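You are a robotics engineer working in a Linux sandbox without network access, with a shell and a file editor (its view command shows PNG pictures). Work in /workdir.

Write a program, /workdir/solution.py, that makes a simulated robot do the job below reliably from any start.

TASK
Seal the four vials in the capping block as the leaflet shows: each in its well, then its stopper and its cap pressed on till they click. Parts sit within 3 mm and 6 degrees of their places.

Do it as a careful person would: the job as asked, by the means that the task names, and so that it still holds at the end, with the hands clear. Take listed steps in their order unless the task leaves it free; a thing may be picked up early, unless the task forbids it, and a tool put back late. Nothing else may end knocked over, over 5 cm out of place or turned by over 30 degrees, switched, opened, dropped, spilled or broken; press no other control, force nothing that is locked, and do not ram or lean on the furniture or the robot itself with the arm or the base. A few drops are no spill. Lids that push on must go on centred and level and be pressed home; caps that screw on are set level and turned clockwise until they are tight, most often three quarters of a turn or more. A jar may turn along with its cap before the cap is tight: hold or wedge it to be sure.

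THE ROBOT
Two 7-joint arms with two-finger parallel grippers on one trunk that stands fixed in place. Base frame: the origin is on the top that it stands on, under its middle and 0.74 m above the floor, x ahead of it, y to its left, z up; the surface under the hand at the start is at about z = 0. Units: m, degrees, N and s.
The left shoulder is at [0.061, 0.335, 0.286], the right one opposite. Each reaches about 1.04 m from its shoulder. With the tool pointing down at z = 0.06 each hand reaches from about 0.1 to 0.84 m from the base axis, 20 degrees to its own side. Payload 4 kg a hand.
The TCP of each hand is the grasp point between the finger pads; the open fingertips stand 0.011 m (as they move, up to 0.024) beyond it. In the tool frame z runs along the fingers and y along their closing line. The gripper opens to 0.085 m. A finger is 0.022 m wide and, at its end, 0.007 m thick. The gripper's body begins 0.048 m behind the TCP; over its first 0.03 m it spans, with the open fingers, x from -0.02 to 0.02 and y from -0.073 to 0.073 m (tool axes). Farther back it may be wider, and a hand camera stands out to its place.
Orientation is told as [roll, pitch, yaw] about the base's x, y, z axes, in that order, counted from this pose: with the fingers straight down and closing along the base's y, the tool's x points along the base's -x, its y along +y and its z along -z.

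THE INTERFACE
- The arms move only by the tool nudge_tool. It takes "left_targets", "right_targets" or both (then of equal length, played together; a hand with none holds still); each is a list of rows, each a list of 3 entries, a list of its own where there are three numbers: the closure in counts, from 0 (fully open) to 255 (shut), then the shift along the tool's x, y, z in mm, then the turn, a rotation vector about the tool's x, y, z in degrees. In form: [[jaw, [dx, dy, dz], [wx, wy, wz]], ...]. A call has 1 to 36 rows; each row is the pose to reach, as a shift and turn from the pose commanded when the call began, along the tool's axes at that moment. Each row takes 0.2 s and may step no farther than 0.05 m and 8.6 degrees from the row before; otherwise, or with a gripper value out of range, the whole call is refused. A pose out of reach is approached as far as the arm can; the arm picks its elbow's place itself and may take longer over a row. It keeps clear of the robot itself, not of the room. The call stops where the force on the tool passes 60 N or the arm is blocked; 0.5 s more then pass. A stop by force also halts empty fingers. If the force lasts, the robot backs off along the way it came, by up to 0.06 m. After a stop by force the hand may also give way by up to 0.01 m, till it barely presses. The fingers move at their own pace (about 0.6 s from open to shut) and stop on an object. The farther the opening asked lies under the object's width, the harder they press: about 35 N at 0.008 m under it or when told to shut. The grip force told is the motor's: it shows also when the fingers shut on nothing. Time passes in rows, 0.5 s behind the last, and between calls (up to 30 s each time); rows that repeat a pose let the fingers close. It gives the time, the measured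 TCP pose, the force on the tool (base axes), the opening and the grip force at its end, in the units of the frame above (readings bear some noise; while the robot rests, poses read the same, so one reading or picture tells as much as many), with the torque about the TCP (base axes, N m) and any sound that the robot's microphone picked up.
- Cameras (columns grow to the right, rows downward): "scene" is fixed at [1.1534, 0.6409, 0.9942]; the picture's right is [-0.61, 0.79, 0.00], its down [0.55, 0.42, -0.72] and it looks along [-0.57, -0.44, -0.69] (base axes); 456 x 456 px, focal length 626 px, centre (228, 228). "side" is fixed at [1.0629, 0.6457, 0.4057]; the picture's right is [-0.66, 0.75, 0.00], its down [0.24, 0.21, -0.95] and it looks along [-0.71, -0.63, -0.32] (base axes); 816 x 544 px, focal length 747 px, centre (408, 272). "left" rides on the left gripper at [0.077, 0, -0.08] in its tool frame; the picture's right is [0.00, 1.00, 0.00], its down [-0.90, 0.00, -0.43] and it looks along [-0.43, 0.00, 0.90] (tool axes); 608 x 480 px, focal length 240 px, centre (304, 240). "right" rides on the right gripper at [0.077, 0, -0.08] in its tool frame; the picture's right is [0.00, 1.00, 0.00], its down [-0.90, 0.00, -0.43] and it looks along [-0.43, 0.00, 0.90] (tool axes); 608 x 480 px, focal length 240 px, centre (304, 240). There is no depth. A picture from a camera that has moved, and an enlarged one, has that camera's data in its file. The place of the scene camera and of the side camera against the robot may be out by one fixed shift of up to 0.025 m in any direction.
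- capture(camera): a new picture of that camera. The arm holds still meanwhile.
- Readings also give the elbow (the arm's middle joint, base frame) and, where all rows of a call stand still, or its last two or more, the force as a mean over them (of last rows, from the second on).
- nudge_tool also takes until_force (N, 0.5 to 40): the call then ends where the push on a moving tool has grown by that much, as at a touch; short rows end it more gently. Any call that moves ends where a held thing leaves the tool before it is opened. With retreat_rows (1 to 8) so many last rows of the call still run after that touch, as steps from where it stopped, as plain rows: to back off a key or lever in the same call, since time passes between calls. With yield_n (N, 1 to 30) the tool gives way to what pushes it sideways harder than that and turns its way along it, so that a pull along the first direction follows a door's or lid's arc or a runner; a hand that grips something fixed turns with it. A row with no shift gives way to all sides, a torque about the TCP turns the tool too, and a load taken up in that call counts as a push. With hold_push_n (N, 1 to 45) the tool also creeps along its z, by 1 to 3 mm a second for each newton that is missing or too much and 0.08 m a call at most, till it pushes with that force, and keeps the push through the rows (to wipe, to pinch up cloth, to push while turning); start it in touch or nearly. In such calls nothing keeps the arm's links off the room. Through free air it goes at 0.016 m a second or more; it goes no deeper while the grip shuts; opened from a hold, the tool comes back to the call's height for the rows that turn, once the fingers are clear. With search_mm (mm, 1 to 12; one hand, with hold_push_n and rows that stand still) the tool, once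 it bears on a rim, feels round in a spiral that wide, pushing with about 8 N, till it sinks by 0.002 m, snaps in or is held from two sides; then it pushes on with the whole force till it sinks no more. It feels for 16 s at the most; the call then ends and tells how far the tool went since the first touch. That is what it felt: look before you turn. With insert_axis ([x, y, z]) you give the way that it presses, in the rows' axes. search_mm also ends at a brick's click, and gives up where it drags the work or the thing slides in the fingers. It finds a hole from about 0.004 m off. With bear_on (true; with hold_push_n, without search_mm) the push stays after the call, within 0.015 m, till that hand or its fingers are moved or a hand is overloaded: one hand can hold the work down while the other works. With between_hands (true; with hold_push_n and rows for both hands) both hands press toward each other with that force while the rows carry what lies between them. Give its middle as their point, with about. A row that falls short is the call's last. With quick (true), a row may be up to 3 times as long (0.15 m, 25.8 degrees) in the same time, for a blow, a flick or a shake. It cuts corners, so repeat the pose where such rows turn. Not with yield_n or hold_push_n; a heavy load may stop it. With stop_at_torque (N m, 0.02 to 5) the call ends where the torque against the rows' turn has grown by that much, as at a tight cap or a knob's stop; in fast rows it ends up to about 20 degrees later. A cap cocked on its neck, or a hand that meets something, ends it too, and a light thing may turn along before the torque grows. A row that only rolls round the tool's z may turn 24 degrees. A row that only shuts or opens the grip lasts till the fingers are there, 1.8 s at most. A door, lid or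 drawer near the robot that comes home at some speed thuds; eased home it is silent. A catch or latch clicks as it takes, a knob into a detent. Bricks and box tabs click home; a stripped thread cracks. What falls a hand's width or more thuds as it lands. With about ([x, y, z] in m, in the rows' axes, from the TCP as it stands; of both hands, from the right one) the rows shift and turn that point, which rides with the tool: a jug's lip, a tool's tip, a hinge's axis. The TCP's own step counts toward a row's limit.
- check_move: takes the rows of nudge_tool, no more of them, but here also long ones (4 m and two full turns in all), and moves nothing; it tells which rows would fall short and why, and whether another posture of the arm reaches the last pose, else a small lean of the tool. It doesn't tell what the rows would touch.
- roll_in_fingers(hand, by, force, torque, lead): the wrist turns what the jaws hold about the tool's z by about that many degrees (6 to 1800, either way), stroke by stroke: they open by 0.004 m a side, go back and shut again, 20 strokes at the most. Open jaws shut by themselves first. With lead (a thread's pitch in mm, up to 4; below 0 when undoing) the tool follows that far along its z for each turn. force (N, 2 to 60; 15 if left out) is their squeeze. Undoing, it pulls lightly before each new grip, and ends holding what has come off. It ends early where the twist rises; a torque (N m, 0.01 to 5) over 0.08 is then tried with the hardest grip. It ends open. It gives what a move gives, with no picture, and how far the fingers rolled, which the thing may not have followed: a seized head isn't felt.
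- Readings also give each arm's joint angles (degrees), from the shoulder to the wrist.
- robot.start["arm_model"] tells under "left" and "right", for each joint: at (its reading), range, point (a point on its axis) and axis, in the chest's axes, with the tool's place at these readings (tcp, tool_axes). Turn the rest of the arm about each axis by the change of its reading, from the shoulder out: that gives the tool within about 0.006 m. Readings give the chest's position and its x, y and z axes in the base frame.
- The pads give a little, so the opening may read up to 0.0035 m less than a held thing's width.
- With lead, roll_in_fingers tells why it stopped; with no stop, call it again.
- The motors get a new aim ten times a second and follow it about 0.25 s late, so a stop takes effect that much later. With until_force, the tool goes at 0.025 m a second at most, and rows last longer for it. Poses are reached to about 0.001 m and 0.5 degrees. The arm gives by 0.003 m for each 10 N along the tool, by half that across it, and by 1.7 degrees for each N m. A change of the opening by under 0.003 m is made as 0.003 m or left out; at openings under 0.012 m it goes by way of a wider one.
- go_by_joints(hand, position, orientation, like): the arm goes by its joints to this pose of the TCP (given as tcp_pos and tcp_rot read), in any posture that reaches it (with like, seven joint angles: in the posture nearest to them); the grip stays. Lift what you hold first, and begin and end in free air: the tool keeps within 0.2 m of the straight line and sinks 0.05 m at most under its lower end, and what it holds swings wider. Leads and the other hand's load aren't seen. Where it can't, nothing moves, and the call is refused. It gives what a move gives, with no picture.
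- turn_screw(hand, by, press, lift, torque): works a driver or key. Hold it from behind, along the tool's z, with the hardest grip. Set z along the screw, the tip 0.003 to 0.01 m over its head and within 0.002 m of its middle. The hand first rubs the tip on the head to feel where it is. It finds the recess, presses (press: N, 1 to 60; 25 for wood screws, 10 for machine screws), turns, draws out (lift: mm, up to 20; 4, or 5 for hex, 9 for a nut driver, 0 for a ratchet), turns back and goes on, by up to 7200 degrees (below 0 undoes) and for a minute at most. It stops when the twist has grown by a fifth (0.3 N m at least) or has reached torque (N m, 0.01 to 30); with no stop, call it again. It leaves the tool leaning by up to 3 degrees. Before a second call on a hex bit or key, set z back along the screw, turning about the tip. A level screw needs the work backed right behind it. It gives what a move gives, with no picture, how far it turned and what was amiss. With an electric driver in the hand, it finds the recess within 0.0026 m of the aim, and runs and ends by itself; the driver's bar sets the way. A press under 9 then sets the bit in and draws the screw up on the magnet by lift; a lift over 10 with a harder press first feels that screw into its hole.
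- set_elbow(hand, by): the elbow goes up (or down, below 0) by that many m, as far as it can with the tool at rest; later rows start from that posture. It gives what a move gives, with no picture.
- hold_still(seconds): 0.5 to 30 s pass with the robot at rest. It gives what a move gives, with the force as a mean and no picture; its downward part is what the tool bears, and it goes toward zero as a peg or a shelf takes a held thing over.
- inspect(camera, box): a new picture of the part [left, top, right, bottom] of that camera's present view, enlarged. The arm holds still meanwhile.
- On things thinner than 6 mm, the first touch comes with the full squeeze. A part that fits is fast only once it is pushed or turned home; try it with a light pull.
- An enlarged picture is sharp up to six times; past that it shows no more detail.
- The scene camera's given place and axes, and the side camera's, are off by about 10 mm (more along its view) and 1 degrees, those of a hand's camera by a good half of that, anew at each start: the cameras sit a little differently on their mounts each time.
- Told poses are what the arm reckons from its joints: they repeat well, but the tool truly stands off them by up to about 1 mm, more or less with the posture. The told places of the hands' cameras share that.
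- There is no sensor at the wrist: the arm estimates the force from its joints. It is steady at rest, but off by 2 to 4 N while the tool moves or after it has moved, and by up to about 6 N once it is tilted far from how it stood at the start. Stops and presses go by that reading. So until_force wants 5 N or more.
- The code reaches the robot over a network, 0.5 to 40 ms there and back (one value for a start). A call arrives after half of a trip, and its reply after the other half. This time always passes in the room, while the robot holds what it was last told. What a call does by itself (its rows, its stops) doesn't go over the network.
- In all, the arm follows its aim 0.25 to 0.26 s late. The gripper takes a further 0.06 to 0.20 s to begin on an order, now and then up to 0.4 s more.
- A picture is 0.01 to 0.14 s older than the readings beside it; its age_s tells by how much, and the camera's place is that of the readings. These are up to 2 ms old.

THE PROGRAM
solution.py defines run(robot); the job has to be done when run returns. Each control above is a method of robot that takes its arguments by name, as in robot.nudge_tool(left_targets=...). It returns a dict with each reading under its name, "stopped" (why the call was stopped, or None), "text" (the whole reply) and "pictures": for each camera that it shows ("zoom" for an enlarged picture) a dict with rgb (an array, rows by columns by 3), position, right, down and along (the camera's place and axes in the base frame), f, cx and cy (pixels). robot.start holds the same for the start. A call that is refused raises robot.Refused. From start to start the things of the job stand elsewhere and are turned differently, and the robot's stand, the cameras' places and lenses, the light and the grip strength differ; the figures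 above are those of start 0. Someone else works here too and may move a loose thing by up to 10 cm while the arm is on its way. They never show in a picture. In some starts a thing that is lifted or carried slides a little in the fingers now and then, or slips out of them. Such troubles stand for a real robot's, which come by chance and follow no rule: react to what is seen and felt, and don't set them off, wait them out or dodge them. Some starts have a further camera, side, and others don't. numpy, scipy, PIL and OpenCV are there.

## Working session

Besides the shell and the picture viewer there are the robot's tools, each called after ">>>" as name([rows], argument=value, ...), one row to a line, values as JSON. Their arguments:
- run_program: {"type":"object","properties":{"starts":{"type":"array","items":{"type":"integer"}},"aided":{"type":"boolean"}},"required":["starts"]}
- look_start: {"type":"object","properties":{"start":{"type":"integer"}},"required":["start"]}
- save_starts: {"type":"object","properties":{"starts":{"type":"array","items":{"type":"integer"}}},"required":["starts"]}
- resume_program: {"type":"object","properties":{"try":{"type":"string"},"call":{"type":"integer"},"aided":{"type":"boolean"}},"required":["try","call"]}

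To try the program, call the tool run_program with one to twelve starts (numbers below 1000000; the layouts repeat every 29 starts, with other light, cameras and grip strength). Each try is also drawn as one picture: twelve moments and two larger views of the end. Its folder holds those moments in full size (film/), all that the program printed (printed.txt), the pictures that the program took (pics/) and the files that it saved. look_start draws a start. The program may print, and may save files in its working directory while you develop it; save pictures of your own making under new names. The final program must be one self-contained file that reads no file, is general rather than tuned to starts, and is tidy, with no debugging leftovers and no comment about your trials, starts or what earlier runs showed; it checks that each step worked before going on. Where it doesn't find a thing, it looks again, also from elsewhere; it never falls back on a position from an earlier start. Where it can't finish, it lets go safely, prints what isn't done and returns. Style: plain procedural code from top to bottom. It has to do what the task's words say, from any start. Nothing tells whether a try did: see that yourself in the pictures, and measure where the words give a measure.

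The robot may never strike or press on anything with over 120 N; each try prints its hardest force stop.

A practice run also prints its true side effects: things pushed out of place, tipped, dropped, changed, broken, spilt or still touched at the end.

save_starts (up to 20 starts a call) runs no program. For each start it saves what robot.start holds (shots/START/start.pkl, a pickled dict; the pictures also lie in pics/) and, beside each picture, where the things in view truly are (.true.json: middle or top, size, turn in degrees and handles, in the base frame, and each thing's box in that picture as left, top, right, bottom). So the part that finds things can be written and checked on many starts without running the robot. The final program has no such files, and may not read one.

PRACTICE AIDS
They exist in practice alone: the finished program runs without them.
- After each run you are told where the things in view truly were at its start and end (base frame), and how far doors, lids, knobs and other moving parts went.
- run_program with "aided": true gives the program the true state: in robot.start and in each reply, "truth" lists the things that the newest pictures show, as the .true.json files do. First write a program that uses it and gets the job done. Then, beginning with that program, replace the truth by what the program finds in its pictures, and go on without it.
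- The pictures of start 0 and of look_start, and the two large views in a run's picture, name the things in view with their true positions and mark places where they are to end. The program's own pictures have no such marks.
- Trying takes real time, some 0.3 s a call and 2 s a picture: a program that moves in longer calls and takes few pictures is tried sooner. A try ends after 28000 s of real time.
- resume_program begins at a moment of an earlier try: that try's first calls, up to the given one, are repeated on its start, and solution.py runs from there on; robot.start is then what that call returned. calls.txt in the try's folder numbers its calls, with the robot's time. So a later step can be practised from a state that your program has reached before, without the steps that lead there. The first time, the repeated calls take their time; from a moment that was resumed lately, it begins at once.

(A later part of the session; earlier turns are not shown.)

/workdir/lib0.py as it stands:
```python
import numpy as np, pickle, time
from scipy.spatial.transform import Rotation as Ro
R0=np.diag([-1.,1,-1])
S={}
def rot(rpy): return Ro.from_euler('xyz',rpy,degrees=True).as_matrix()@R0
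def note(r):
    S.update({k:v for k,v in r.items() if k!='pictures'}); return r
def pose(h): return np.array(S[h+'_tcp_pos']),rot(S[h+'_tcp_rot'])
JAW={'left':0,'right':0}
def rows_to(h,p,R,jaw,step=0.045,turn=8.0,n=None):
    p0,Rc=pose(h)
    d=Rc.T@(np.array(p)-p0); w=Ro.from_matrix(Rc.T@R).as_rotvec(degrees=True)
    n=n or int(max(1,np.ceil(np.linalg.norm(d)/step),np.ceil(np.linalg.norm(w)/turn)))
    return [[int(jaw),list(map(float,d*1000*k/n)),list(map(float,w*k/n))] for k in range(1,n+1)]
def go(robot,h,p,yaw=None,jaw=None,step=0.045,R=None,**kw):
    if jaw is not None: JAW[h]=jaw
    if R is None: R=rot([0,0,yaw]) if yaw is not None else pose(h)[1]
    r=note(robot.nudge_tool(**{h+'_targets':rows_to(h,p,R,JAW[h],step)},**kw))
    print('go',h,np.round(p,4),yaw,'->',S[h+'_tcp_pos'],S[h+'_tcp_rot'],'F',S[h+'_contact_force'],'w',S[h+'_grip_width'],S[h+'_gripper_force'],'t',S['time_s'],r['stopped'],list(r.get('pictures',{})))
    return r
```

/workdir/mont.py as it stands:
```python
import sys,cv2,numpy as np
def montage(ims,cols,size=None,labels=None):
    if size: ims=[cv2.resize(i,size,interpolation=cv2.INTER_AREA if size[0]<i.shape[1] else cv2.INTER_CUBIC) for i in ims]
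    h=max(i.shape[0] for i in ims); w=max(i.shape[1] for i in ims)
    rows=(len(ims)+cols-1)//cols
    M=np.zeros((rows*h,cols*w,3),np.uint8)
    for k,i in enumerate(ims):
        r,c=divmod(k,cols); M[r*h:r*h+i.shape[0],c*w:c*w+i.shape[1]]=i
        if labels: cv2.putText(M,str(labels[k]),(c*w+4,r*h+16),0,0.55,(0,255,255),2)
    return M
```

View /workdir/v/c.png

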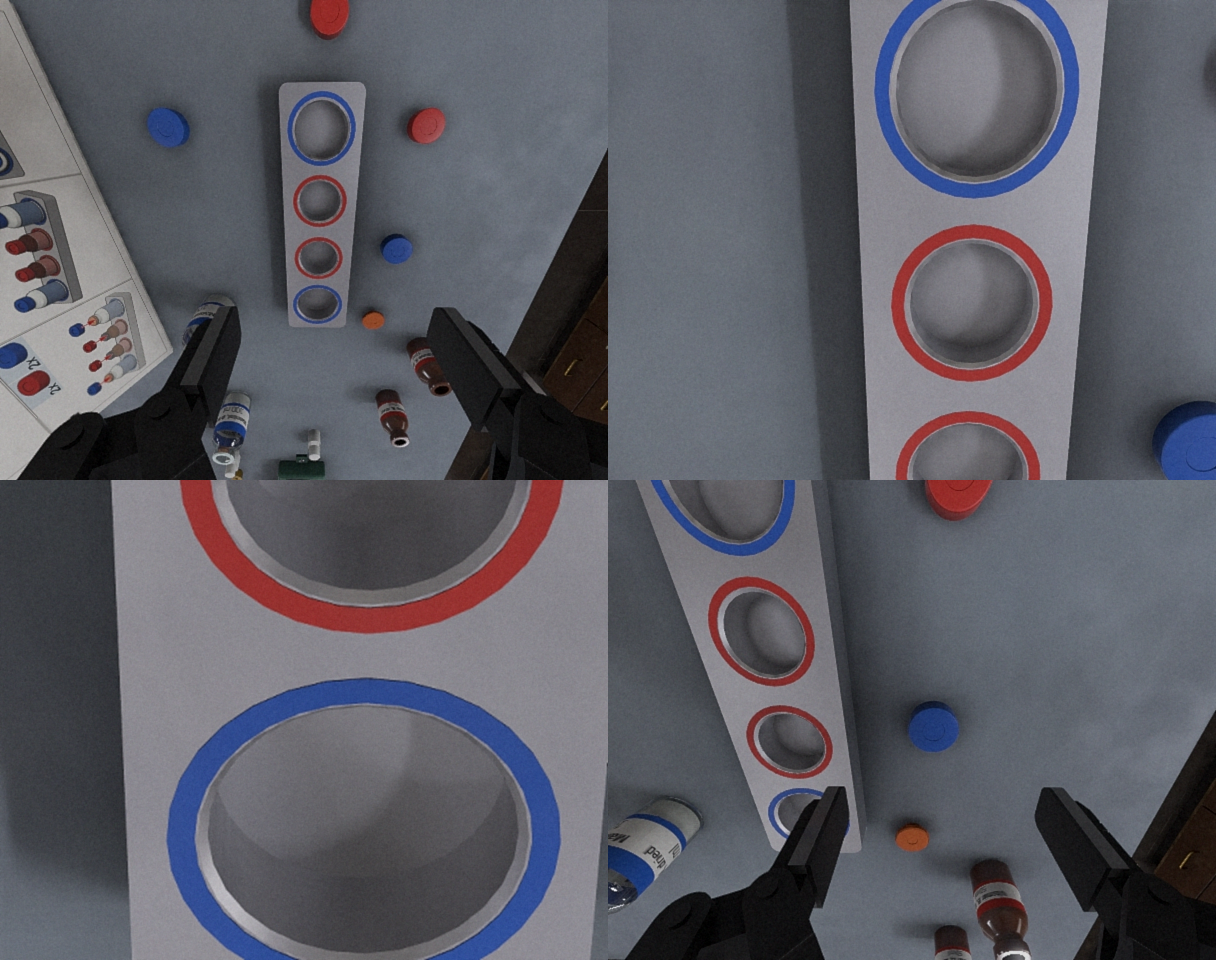

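View /workdir/runs/004_start0/film.png

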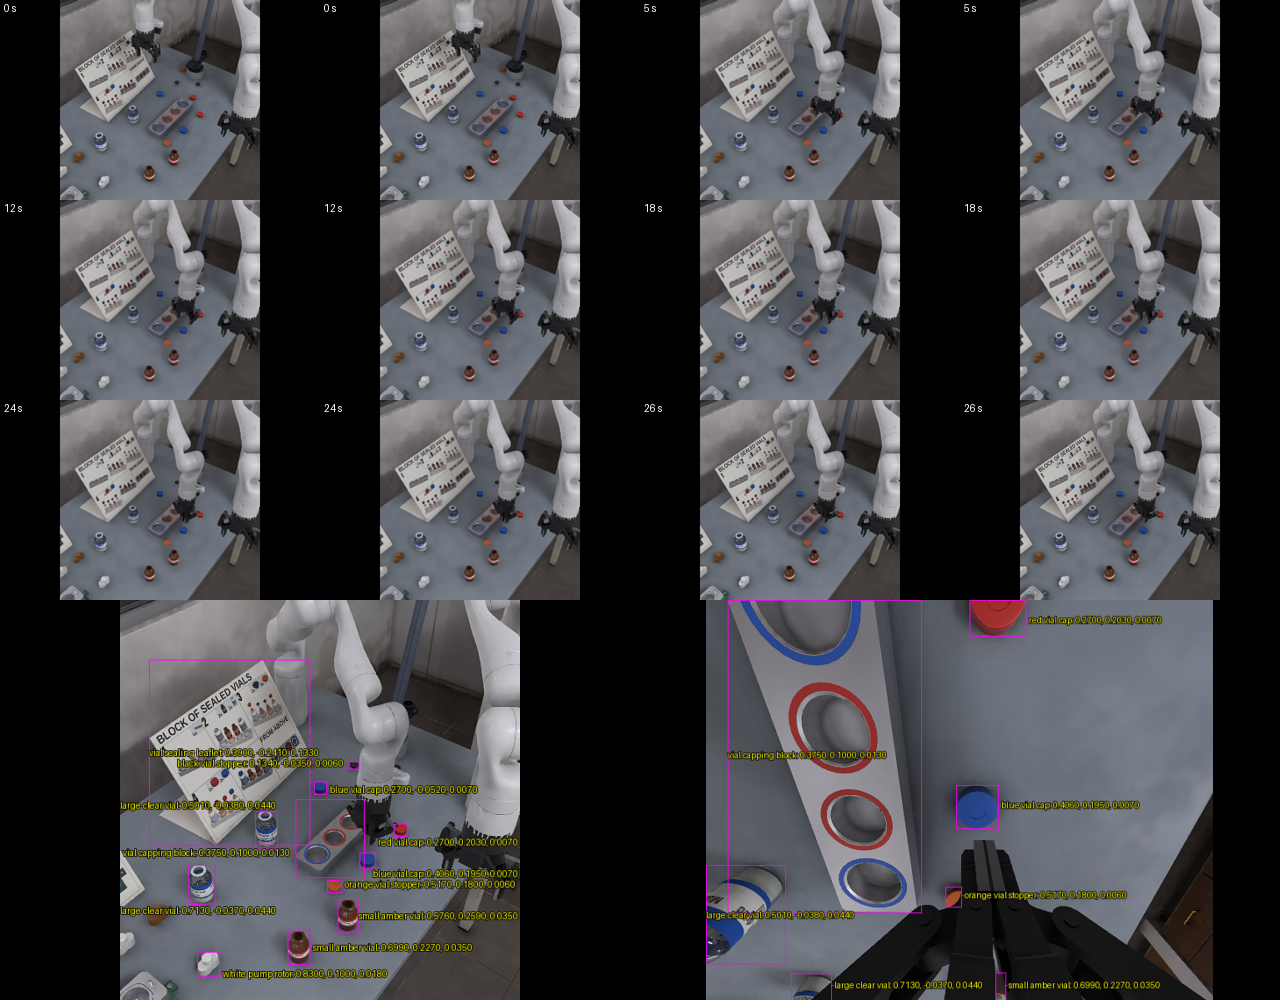

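```bash
cd /workdir; cat > exp1.py <<'E'
def run(robot):
    note(robot.start)
    for b in [[400,400,460,440],[470,370,530,410],[455,275,505,308],[280,290,400,380],[390,405,520,495],[480,150,660,290],[640,60,816,360]]:
        robot.inspect(camera='side',box=b)
    robot.inspect(camera='scene',box=[130,0,280,150])
    go(robot,'right',[0.40,0.17,0.2],0)
    go(robot,'right',[0.40,0.18,0.06],R=rot([0,-25,0]))
    r=robot.capture(camera='right')
    p=r['pictures']['right']
    def box(P,s):
        d=np.array(P)-p['position']; z=d@p['along']; u=p['cx']+p['f']*(d@p['right'])/z; v=p['cy']+p['f']*(d@p['down'])/z
        u+=15
        return [int(u-s*1.26),int(v-s),int(u+s*1.26),int(v+s)]
    robot.inspect(camera='right',box=box([0.517,0.18,0.006],40))
    robot.inspect(camera='right',box=box([0.576,0.259,0.04],70))
    robot.inspect(camera='right',box=box([0.406,0.195,0.007],60))
    go(robot,'right',[0.40,0.1,0.25],0)
    go(robot,'right',[0.36,0.0,0.25],-80)
    r=go(robot,'right',[0.33,0.0,0.25],R=rot([0,0,-85]))
    print(r['text'])
    r=note(robot.go_by_joints(hand='right',position=[0.3,0.0,0.35],orientation=[0,-45,180])); print(r['text'])
    robot.capture(camera='right')
    robot.capture(camera='side')
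    robot.capture(camera='scene')
E
cat lib0.py exp1.py > solution.py
```

```text
(no output)
```

>>> run_program(starts=[0], aided=true)

```text
start 0: the program ran to its end; ended at 14 s after 21 calls; force stops 0; side effects: none; picture: runs/005_start0/film.png
truly, at the start (base frame, m): vial capping block middle [0.375, 0.1, 0.013], turned -180.0 degrees; large clear vial middle [0.501, -0.038, 0.044], turned 48.0 degrees; small amber vial middle [0.576, 0.259, 0.035], turned 58.0 degrees; small amber vial middle [0.699, 0.227, 0.035], turned 179.0 degrees; large clear vial middle [0.713, -0.037, 0.044], turned -5.0 degrees; orange vial stopper middle [0.517, 0.18, 0.006], turned 51.0 degrees; blue vial cap middle [0.27, -0.052, 0.007], turned -53.0 degrees; black vial stopper middle [0.134, -0.035, 0.006], turned 95.0 degrees; red vial cap middle [0.27, 0.203, 0.007], turned 113.0 degrees; black vial stopper middle [0.073, 0.067, 0.006], turned -173.0 degrees; red vial cap middle [0.184, 0.105, 0.007], turned 78.0 degrees; orange vial stopper middle [0.012, -0.083, 0.006], turned 58.0 degrees; blue vial cap middle [0.406, 0.195, 0.007], turned -58.0 degrees; vial sealing leaflet middle [0.39, -0.241, 0.133], turned -174.0 degrees
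truly, at the end (base frame, m): vial capping block middle [0.375, 0.1, 0.013], turned -180.0 degrees; large clear vial middle [0.501, -0.038, 0.044], turned 48.0 degrees; small amber vial middle [0.576, 0.259, 0.035], turned 58.0 degrees; small amber vial middle [0.699, 0.227, 0.035], turned 179.0 degrees; large clear vial middle [0.713, -0.037, 0.044], turned -5.0 degrees; orange vial stopper middle [0.517, 0.18, 0.006], turned 51.0 degrees; blue vial cap middle [0.27, -0.052, 0.007], turned -53.0 degrees; black vial stopper middle [0.134, -0.035, 0.006], turned 95.0 degrees; red vial cap middle [0.27, 0.203, 0.007], turned 113.0 degrees; black vial stopper middle [0.073, 0.067, 0.006], turned -173.0 degrees; red vial cap middle [0.184, 0.105, 0.007], turned 78.0 degrees; orange vial stopper middle [0.012, -0.083, 0.006], turned 58.0 degrees; blue vial cap middle [0.406, 0.195, 0.007], turned -58.0 degrees; vial sealing leaflet middle [0.39, -0.241, 0.133], turned -174.0 degrees
go right [0.4  0.17 0.2 ] 0 -> [0.3994, 0.1705, 0.2001] [-0.2, 0.0, -0.1] F [-0.9, 0.5, 0.7] w 0.0851 0.1 t 1.9 None []
go right [0.4  0.18 0.06] None -> [0.3998, 0.1804, 0.0601] [0.1, -25.1, 0.4] F [1.3, 0.6, 1.0] w 0.0851 0.1 t 3.4 None []
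go right [0.4  0.1  0.25] 0 -> [0.4003, 0.0993, 0.2491] [0.3, 0.1, -0.2] F [0.5, 0.5, 0.6] w 0.0851 0.1 t 5.0 None []
go right [0.36 0.   0.25] -80 -> [0.3599, 0.0004, 0.2507] [-0.2, -0.2, -80.2] F [-0.3, 0.9, 0.8] w 0.0851 0.1 t 7.5 None []
go right [0.33 0.   0.25] None -> [0.3299, -0.001, 0.2506] [0.2, 0.0, -85.0] F [1.1, 0.6, 0.5] w 0.0851 0.1 t 8.2 None []
time_s: 8.2
left_tcp_pos: [0.515, 0.4701, 0.2517]
left_tcp_rot: [0.0, 0.0, 0.0]
left_contact_force: [0.0, 0.2, -0.1]
left_moment: [-0.04, 0.01, -0.01]
left_grip_width: 0.0851
left_gripper_force: 0.2
left_joint angles: [9.1, 28.7, 41.7, 85.3, -19.5, 73.5, -145.3]
left_elbow: [0.264, 0.304, 0.6532]
right_tcp_pos: [0.3299, -0.001, 0.2506]
right_tcp_rot: [0.2, 0.0, -85.0]
right_contact_force: [1.1, 0.6, 0.5]
right_moment: [-0.3, 0.23, 0.18]
right_grip_width: 0.0851
right_gripper_force: 0.1
right_joint angles: [55.8, 18.7, 7.1, 94.6, -2.3, 66.6, 46.8]
right_elbow: [0.141, -0.2212, 0.6839]
right joints allow a turn about the tool's z of: [280.0, -140.0]
chest position: [0.0002, 0.0001, 0.2856]
chest axes: [[1.0, 0.0, 0.0], [0.0, 1.0, 0.0], [0.0, 0.0, 1.0]]
time_s: 14.3
left_tcp_pos: [0.5149, 0.4701, 0.2517]
left_tcp_rot: [0.0, 0.0, 0.0]
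left_contact_force: [-0.3, 0.3, -0.1]
left_moment: [-0.04, -0.04, -0.01]
left_grip_width: 0.0851
left_gripper_force: 0.1
left_joint angles: [9.1, 28.7, 41.7, 85.3, -19.5, 73.4, -145.3]
left_elbow: [0.264, 0.304, 0.6532]
right_tcp_pos: [0.2998, 0.0004, 0.3499]
right_tcp_rot: [-0.1, -44.7, -179.6]
right_contact_force: [-0.4, 0.3, 2.1]
right_moment: [-0.04, -0.23, -0.02]
right_grip_width: 0.0851
right_gripper_force: 0.0
right_joint angles: [16.0, 44.0, -45.0, 60.9, -8.1, 110.8, -59.7]
right_elbow: [0.3401, -0.257, 0.5921]
chest position: [0.0002, 0.0001, 0.2856]
chest axes: [[1.0, 0.0, 0.0], [0.0, 1.0, 0.0], [0.0, 0.0, 1.0]]
```

```bash
cd /workdir; python3 -c "
import cv2,glob
from mont import *
fs=sorted(glob.glob('runs/005_start0/pics/*.png'))[4:]
print(fs)
cv2.imwrite('v/c.png',montage([cv2.imread(f) for f in fs],4,size=(480,360),labels=[f[-14:] for f in fs]))
"
```

```text
['runs/005_start0/pics/001_zoom.png', 'runs/005_start0/pics/002_zoom.png', 'runs/005_start0/pics/003_zoom.png', 'runs/005_start0/pics/004_zoom.png', 'runs/005_start0/pics/005_zoom.png', 'runs/005_start0/pics/006_zoom.png', 'runs/005_start0/pics/007_zoom.png', 'runs/005_start0/pics/008_zoom.png', 'runs/005_start0/pics/011_right.png', 'runs/005_start0/pics/012_zoom.png', 'runs/005_start0/pics/013_zoom.png', 'runs/005_start0/pics/014_zoom.png', 'runs/005_start0/pics/021_right.png', 'runs/005_start0/pics/022_side.png', 'runs/005_start0/pics/023_scene.png']
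```

View /workdir/v/c.png

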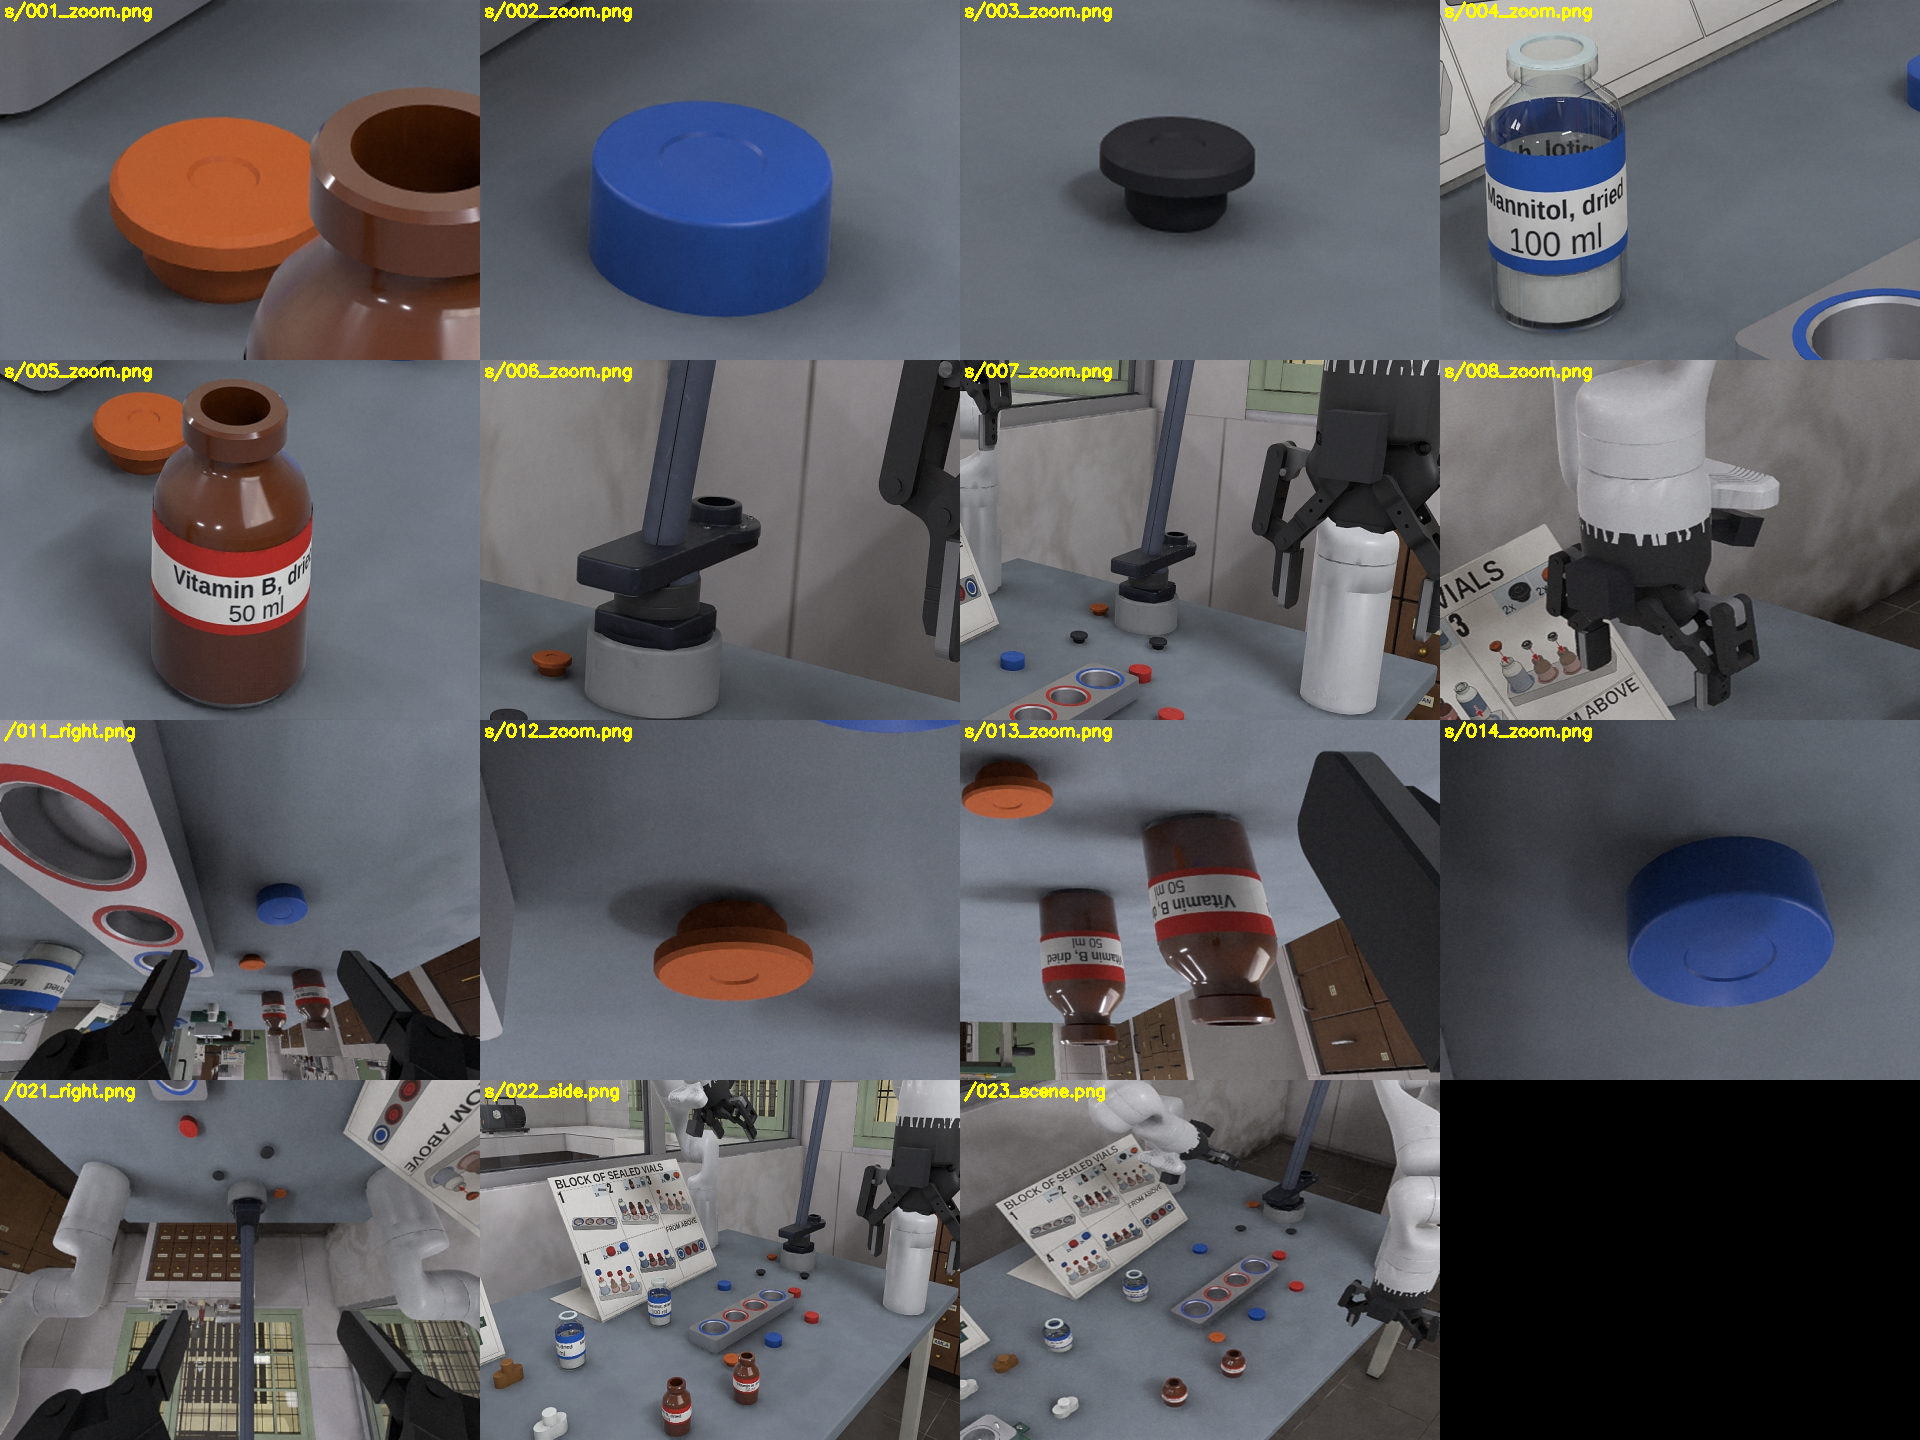

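```bash
cd /workdir; cat > t1.py <<'E'
import cv2,json,numpy as np
from scipy.optimize import least_squares
from scipy.spatial.transform import Rotation as Ro
def load(f):
    c={k:np.array(v) for k,v in json.load(open(f+'.json')).items()}
    c['rgb']=cv2.imread(f+'.png')[...,::-1].copy(); return c
cams=[load('runs/004_start0/pics/'+n) for n in ['002_right','015_right','003_zoom','005_zoom']]+[load('runs/005_start0/pics/011_right')]
obs=[]
for ci,c in enumerate(cams):
    im=c['rgb'].astype(float)
    for col,ch in [('b',im[...,2]-im[...,0]),('r',im[...,0]-im[...,2])]:
        up=cv2.resize(ch,None,fx=4,fy=4,interpolation=cv2.INTER_CUBIC)
        thr=65 if col=='b' else 52
        cs,hi=cv2.findContours((up>thr).astype(np.uint8),cv2.RETR_CCOMP,cv2.CHAIN_APPROX_NONE)
        for k,cc in enumerate(cs):
            if hi[0][k][3]>=0 and cv2.contourArea(cc)>16*500:
                for q,name in [(cc,'in'),(cs[hi[0][k][3]],'out')]:
                    uv=(q[::8,0]+0.5)/4
                    obs.append((ci,col,name,uv))
def back(c,uv,x,z):
    A=np.stack([c['right'],c['down'],c['along']],1)
    p=c['position']+A@x[:3]; A=A@Ro.from_rotvec(x[3:6]).as_matrix()
    d=np.c_[(uv[:,0]-c['cx'])/c['f'],(uv[:,1]-c['cy'])/c['f'],np.ones(len(uv))]@A.T
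    return (p+d*((z-p[2])/d[:,2])[:,None])[:,:2]
def res(x,show=False):
    out=[]
    for ci,col,name,uv in obs:
        P=back(cams[ci],uv,x,0.026)
        m=P.mean(0)
        cx=0.375+np.sign(m[0]-0.375)*(x[6] if col=='b' else x[7])
        r=x[8+(col=='r')*2+(name=='out')]
        e=np.hypot(P[:,0]-cx,P[:,1]-0.1)-r
        out.append(e*1000)
        if show: print(ci,col,name,m,e.mean()*1000,e.std()*1000)
    return np.concatenate(out)
s=least_squares(res,[0,0,0,0,0,0,.1,.03,.027,.032,.024,.028],loss='soft_l1')
print(s.x[:3],np.degrees(s.x[3:6]),s.x[6:]); res(s.x,True)
E
python3 t1.py
```

```text
[-0.01306159 -0.00512502  0.00820356] [ 0.27826824 -0.73697738 -0.20091778] [0.1019129  0.03398593 0.02764136 0.03067891 0.02385098 0.02749798]
0 b in [0.27238229 0.09962072] 0.0023799246952898217 0.3049561095289909
0 b out [0.27175384 0.0996914 ] -0.001420267286936001 0.28183451851442637
0 r in [0.40824052 0.10011271] 0.24581331609344456 0.1806556198252846
0 r out [0.40846003 0.10006353] -0.2730366147208644 0.13829160044423808
0 r in [0.34047188 0.09996413] 0.14412145600230936 0.12159787134109659
0 r out [0.34022136 0.09980018] -0.21058407815807897 0.16559073643330482
1 r in [0.4075342  0.10027191] 0.1515120875505649 0.386370726821278
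1 r out [0.40754383 0.10027036] -0.213530989699286 0.34363256692965716
1 r in [0.33994978 0.10012433] -0.16860189991137942 0.11528070311517527
1 r out [0.33934857 0.10014687] 0.013124557779063096 0.2627118237655738
2 r in [0.34051429 0.10012525] -0.25908378518629066 0.09810341168988487
2 r out [0.34038026 0.10008629] 0.35714179657462203 0.07981958743495064
4 r in [0.40770695 0.09952762] 0.41975839487036914 0.4513148435113283
4 r out [0.40712759 0.09943448] -0.25275331441737187 0.32575151441761896
```

```bash
cd /workdir; cat >> lib0.py <<'E'
def jaw_for(w): return int(np.clip(round(255*(1-w/0.085)),0,255))
def tell(r,tag=''):
    t=r['text'].split('\n')
    print('   ',tag,[l for l in t if not l.startswith(('left_','right_','chest','right joints','left joints'))])
def grip(robot,h,w):
    JAW[h]=jaw_for(w)
    r=note(robot.nudge_tool(**{h+'_targets':[[JAW[h],[0,0,0],[0,0,0]]]}))
    print('grip',w,'->',S[h+'_grip_width'],S[h+'_gripper_force'],S[h+'_contact_force'],S[h+'_tcp_pos'],r['stopped']); tell(r)
    return r
def zoom(robot,cam,P,s,base=None):
    p=base or robot.start['pictures'][cam]
    d=np.array(P)-p['position']; z=d@p['along']; u=p['cx']+p['f']*(d@p['right'])/z; v=p['cy']+p['f']*(d@p['down'])/z
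    H,W=p['rgb'].shape[:2]
    b=[max(0,int(u-s*W/H)),max(0,int(v-s)),min(W,int(u+s*W/H)),min(H,int(v+s))]
    r=robot.inspect(camera=cam,box=b)
    print('  truth',[(t['name'],t['centre'],t['tilt'],t['foot_top_z']) for t in r.get('truth',[]) if np.hypot(t['centre'][0]-P[0],t['centre'][1]-P[1])<0.03])
    return r
E
cat > exp1.py <<'E'
def run(robot):
    note(robot.start); h='right'
    V=[0.501,-0.038]; W=[0.477,0.1]
    go(robot,h,V+[0.2],0,jaw=jaw_for(0.07))
    go(robot,h,V+[0.06],0)
    grip(robot,h,0.04)
    go(robot,h,V+[0.11],0)
    robot.capture(camera=h)
    go(robot,h,W+[0.10],0)
    robot.capture(camera=h)
    zoom(robot,'side',W+[0.07],70)
    r=go(robot,h,W+[0.05],0,until_force=8); tell(r)
    zoom(robot,'side',W+[0.07],70)
    grip(robot,h,0.065)
    go(robot,h,W+[0.16],0)
    zoom(robot,'side',W+[0.07],70)
    robot.capture(camera=h)
    P=[0.517,0.18]
    go(robot,h,P+[0.16],0,jaw=jaw_for(0.045))
    go(robot,h,P+[0.06],0)
    robot.capture(camera=h)
    go(robot,h,P+[0.029],0)
    grip(robot,h,0.025)
    zoom(robot,'side',P+[0.01],40)
    go(robot,h,P+[0.15],0)
    robot.capture(camera=h)
    go(robot,h,W+[0.135],0)
    robot.capture(camera=h)
    robot.inspect(camera=h,box=[240,220,400,346])
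    zoom(robot,'side',W+[0.10],30)
    for z in [0.125,0.122,0.120,0.118,0.116,0.114,0.112]:
        r=go(robot,h,W+[z],0); tell(r)
        zoom(robot,'side',W+[0.10],30)
        if S[h+'_contact_force'][2]>25: break
    grip(robot,h,0.045)
    go(robot,h,W+[0.14],0)
    zoom(robot,'side',W+[0.10],30)
E
cat lib0.py exp1.py > solution.py
```

```text
(no output)
```

>>> run_program(starts=[0], aided=true)

```text
start 0: the program ran to its end; ended at 27 s after 43 calls; force stops 0; side effects: none; picture: runs/006_start0/film.png
truly, at the start (base frame, m): vial capping block middle [0.375, 0.1, 0.013], turned -180.0 degrees; large clear vial middle [0.501, -0.038, 0.044], turned 48.0 degrees; small amber vial middle [0.576, 0.259, 0.035], turned 58.0 degrees; small amber vial middle [0.699, 0.227, 0.035], turned 179.0 degrees; large clear vial middle [0.713, -0.037, 0.044], turned -5.0 degrees; orange vial stopper middle [0.517, 0.18, 0.006], turned 51.0 degrees; blue vial cap middle [0.27, -0.052, 0.007], turned -53.0 degrees; black vial stopper middle [0.134, -0.035, 0.006], turned 95.0 degrees; red vial cap middle [0.27, 0.203, 0.007], turned 113.0 degrees; black vial stopper middle [0.073, 0.067, 0.006], turned -173.0 degrees; red vial cap middle [0.184, 0.105, 0.007], turned 78.0 degrees; orange vial stopper middle [0.012, -0.083, 0.006], turned 58.0 degrees; blue vial cap middle [0.406, 0.195, 0.007], turned -58.0 degrees; vial sealing leaflet middle [0.39, -0.241, 0.133], turned -174.0 degrees
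truly, at the end (base frame, m): vial capping block middle [0.375, 0.1, 0.013], turned -180.0 degrees; large clear vial middle [0.477, 0.1, 0.05], turned 47.0 degrees; small amber vial middle [0.576, 0.259, 0.035], turned 58.0 degrees; small amber vial middle [0.699, 0.227, 0.035], turned 179.0 degrees; large clear vial middle [0.713, -0.037, 0.044], turned -5.0 degrees; orange vial stopper middle [0.477, 0.1, 0.093], turned 53.0 degrees; blue vial cap middle [0.27, -0.052, 0.007], turned -53.0 degrees; black vial stopper middle [0.134, -0.035, 0.006], turned 95.0 degrees; red vial cap middle [0.27, 0.203, 0.007], turned 113.0 degrees; black vial stopper middle [0.073, 0.067, 0.006], turned -173.0 degrees; red vial cap middle [0.184, 0.105, 0.007], turned 78.0 degrees; orange vial stopper middle [0.012, -0.083, 0.006], turned 58.0 degrees; blue vial cap middle [0.406, 0.195, 0.007], turned -58.0 degrees; vial sealing leaflet middle [0.39, -0.241, 0.133], turned -174.0 degrees; white pump rotor middle [0.83, 0.1, 0.018], turned -180.0 degrees; cracked brown pump rotor middle [0.815, -0.07, 0.018], turned -180.0 degrees
5, 0.6] w 0.0304 16.7 t 18.6 None []
  truth [('large clear vial', [0.477, 0.1, 0.05], 0, [0.006, 0.094]), ('orange vial stopper', [0.479, 0.101, 0.112], 1, [0.106, 0.118])]
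go right [0.477 0.1   0.125] 0 -> [0.4769, 0.1004, 0.1257] [0.1, 0.1, -0.2] F [-0.5, 0.3, 1.8] w 0.0304 16.2 t 19.3 None []
     ['time_s: 19.3']
  truth [('large clear vial', [0.477, 0.1, 0.05], 0, [0.006, 0.094]), ('orange vial stopper', [0.478, 0.1, 0.103], 1, [0.097, 0.109])]
go right [0.477 0.1   0.122] 0 -> [0.4768, 0.0993, 0.1218] [-0.2, -0.1, 0.0] F [-1.1, 1.0, 2.1] w 0.0304 16.8 t 20.8 None []
     ['time_s: 20.8']
  truth [('large clear vial', [0.477, 0.1, 0.05], 0, [0.006, 0.094]), ('orange vial stopper', [0.478, 0.099, 0.099], 1, [0.093, 0.105])]
go right [0.477 0.1   0.12 ] 0 -> [0.4767, 0.0997, 0.1205] [-0.1, -0.1, 0.1] F [-0.6, 0.0, 2.7] w 0.0304 16.7 t 21.6 None []
     ['time_s: 21.6']
  truth [('large clear vial', [0.477, 0.1, 0.05], 0, [0.006, 0.094]), ('orange vial stopper', [0.478, 0.099, 0.098], 1, [0.091, 0.104])]
go right [0.477 0.1   0.118] 0 -> [0.4774, 0.0998, 0.1175] [0.2, 0.2, 0.0] F [-1.3, 0.2, 3.2] w 0.0304 16.3 t 22.3 None []
     ['time_s: 22.3']
  truth [('large clear vial', [0.477, 0.1, 0.05], 1, [0.006, 0.095]), ('orange vial stopper', [0.478, 0.1, 0.095], 0, [0.089, 0.101])]
go right [0.477 0.1   0.116] 0 -> [0.4769, 0.1001, 0.1173] [-0.2, -0.1, 0.0] F [-1.7, -0.7, 5.7] w 0.0304 16.5 t 23.0 None []
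     ['time_s: 23.0']
  truth [('large clear vial', [0.477, 0.1, 0.05], 1, [0.006, 0.095]), ('orange vial stopper', [0.478, 0.1, 0.094], 1, [0.088, 0.101])]
go right [0.477 0.1   0.114] 0 -> [0.4775, 0.1001, 0.1173] [0.0, 0.0, -0.1] F [-1.8, -1.7, 9.4] w 0.0304 16.8 t 23.8 None []
     ['time_s: 23.8']
  truth [('large clear vial', [0.478, 0.1, 0.05], 1, [0.006, 0.095]), ('orange vial stopper', [0.479, 0.1, 0.095], 1, [0.088, 0.101])]
go right [0.477 0.1   0.112] 0 -> [0.4766, 0.1003, 0.1171] [0.0, -0.1, -0.1] F [-2.4, -2.9, 16.1] w 0.0304 17.2 t 24.5 None []
     ['time_s: 24.5']
  truth [('large clear vial', [0.477, 0.1, 0.05], 0, [0.006, 0.094]), ('orange vial stopper', [0.478, 0.1, 0.094], 1, [0.088, 0.1])]
grip 0.045 -> 0.0451 0.0 [0.1, 0.6, 0.6] [0.4765, 0.1001, 0.1172] None
     ['time_s: 26.1']
go right [0.477 0.1   0.14 ] 0 -> [0.4764, 0.0998, 0.1302] [0.4, 0.2, 0.0] F [0.4, 0.0, -0.1] w 0.0451 0.0 t 26.9 None []
  truth [('large clear vial', [0.477, 0.1, 0.05], 0, [0.006, 0.094]), ('orange vial stopper', [0.477, 0.1, 0.093], 0, [0.087, 0.099])]
```

```bash
cd /workdir; cut -c1-260 runs/006_start0/printed.txt | head -42; cat > mrun.py <<'E'
import cv2,glob,sys
from mont import *
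fs=[f for f in sorted(glob.glob(sys.argv[1]+'/pics/*.png')) if not f.split('/')[-1].startswith('000')]
a=int(sys.argv[2]) if len(sys.argv)>2 else 0; b=int(sys.argv[3]) if len(sys.argv)>3 else 99
cols=int(sys.argv[4]) if len(sys.argv)>4 else 4
fs=fs[a:b]
w=1600//cols
cv2.imwrite('v/c.png',montage([cv2.imread(f) for f in fs],cols,size=(w,w*3//4),labels=[f.split('/')[-1][:-4] for f in fs]))
E
python3 mrun.py runs/006_start0
```

```text
go right [ 0.501 -0.038  0.2  ] 0 -> [0.5008, -0.0384, 0.1996] [-0.1, 0.1, -0.1] F [-0.7, -0.1, 1.0] w 0.0704 0.0 t 1.5 None []
go right [ 0.501 -0.038  0.06 ] 0 -> [0.5017, -0.0373, 0.0601] [0.0, 0.1, -0.1] F [-0.1, -0.4, 1.3] w 0.0704 0.0 t 2.8 None []
grip 0.04 -> 0.0488 33.9 [0.0, -0.9, 2.0] [0.5012, -0.0375, 0.0602] None
     ['time_s: 4.5']
go right [ 0.501 -0.038  0.11 ] 0 -> [0.5012, -0.0377, 0.1103] [-0.2, 0.2, 0.4] F [1.5, -0.1, -0.9] w 0.0488 34.5 t 5.4 None []
go right [0.477 0.1   0.1  ] 0 -> [0.4773, 0.0998, 0.1003] [0.3, -0.3, 0.1] F [0.0, -0.1, 1.3] w 0.0488 34.3 t 6.8 None []
  truth [('large clear vial', [0.477, 0.1, 0.084], 1, [0.04, 0.129])]
go right [0.477 0.1   0.05 ] 0 -> [0.4769, 0.0999, 0.0662] [-0.2, 0.1, -0.4] F [-0.8, -0.4, 2.1] w 0.0488 34.6 t 9.3 stopped in row 2 (right hand): the force on the tool changed by as much as was asked; the commanded pose now lies on the row's line, as far alo
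     ['time_s: 9.3', "stopped in row 2 (right hand): the force on the tool changed by as much as was asked; the commanded pose now lies on the row's line, as far along as the tool got"]
  truth [('large clear vial', [0.477, 0.1, 0.05], 0, [0.006, 0.094])]
grip 0.065 -> 0.0656 0.1 [-0.3, 0.2, 1.8] [0.4769, 0.0998, 0.0661] None
     ['time_s: 10.2']
go right [0.477 0.1   0.16 ] 0 -> [0.4768, 0.1004, 0.1605] [0.1, -0.2, 0.1] F [0.5, -1.5, 1.2] w 0.0656 0.1 t 11.5 None []
  truth [('large clear vial', [0.477, 0.1, 0.05], 0, [0.006, 0.094])]
go right [0.517 0.18  0.16 ] 0 -> [0.5171, 0.1787, 0.1592] [-0.1, 0.1, 0.1] F [-0.9, -0.4, 0.9] w 0.0456 0.0 t 12.6 None []
go right [0.517 0.18  0.06 ] 0 -> [0.5179, 0.1813, 0.0601] [0.0, 0.0, 0.1] F [0.3, 0.4, 2.2] w 0.0456 0.1 t 13.7 None []
go right [0.517 0.18  0.029] 0 -> [0.5162, 0.1796, 0.0291] [0.0, 0.0, 0.1] F [-0.6, -0.4, -0.5] w 0.0456 0.0 t 14.6 None []
grip 0.025 -> 0.0296 14.2 [-0.4, -0.2, -0.1] [0.5162, 0.1796, 0.029] None
     ['time_s: 15.5']
  truth [('orange vial stopper', [0.517, 0.18, 0.006], 1, [0.0, 0.012])]
go right [0.517 0.18  0.15 ] 0 -> [0.5169, 0.1795, 0.1502] [0.2, 0.0, -0.3] F [-1.1, 0.0, -0.2] w 0.0296 13.9 t 16.6 None []
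go right [0.477 0.1   0.135] 0 -> [0.4775, 0.1009, 0.1347] [0.0, 0.1, 0.2] F [-1.5, 0.5, 0.6] w 0.0304 16.7 t 18.6 None []
  truth [('large clear vial', [0.477, 0.1, 0.05], 0, [0.006, 0.094]), ('orange vial stopper', [0.479, 0.101, 0.112], 1, [0.106, 0.118])]
go right [0.477 0.1   0.125] 0 -> [0.4769, 0.1004, 0.1257] [0.1, 0.1, -0.2] F [-0.5, 0.3, 1.8] w 0.0304 16.2 t 19.3 None []
     ['time_s: 19.3']
  truth [('large clear vial', [0.477, 0.1, 0.05], 0, [0.006, 0.094]), ('orange vial stopper', [0.478, 0.1, 0.103], 1, [0.097, 0.109])]
go right [0.477 0.1   0.122] 0 -> [0.4768, 0.0993, 0.1218] [-0.2, -0.1, 0.0] F [-1.1, 1.0, 2.1] w 0.0304 16.8 t 20.8 None []
     ['time_s: 20.8']
  truth [('large clear vial', [0.477, 0.1, 0.05], 0, [0.006, 0.094]), ('orange vial stopper', [0.478, 0.099, 0.099], 1, [0.093, 0.105])]
go right [0.477 0.1   0.12 ] 0 -> [0.4767, 0.0997, 0.1205] [-0.1, -0.1, 0.1] F [-0.6, 0.0, 2.7] w 0.0304 16.7 t 21.6 None []
     ['time_s: 21.6']
  truth [('large clear vial', [0.477, 0.1, 0.05], 0, [0.006, 0.094]), ('orange vial stopper', [0.478, 0.099, 0.098], 1, [0.091, 0.104])]
go right [0.477 0.1   0.118] 0 -> [0.4774, 0.0998, 0.1175] [0.2, 0.2, 0.0] F [-1.3, 0.2, 3.2] w 0.0304 16.3 t 22.3 None []
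     ['time_s: 22.3']
  truth [('large clear vial', [0.477, 0.1, 0.05], 1, [0.006, 0.095]), ('orange vial stopper', [0.478, 0.1, 0.095], 0, [0.089, 0.101])]
go right [0.477 0.1   0.116] 0 -> [0.4769, 0.1001, 0.1173] [-0.2, -0.1, 0.0] F [-1.7, -0.7, 5.7] w 0.0304 16.5 t 23.0 None []
     ['time_s: 23.0']
  truth [('large clear vial', [0.477, 0.1, 0.05], 1, [0.006, 0.095]), ('orange vial stopper', [0.478, 0.1, 0.094], 1, [0.088, 0.101])]
go right [0.477 0.1   0.114] 0 -> [0.4775, 0.1001, 0.1173] [0.0, 0.0, -0.1] F [-1.8, -1.7, 9.4] w 0.0304 16.8 t 23.8 None []
     ['time_s: 23.8']
  truth [('large clear vial', [0.478, 0.1, 0.05], 1, [0.006, 0.095]), ('orange vial stopper', [0.479, 0.1, 0.095], 1, [0.088, 0.101])]
go right [0.477 0.1   0.112] 0 -> [0.4766, 0.1003, 0.1171] [0.0, -0.1, -0.1] F [-2.4, -2.9, 16.1] w 0.0304 17.2 t 24.5 None []
```

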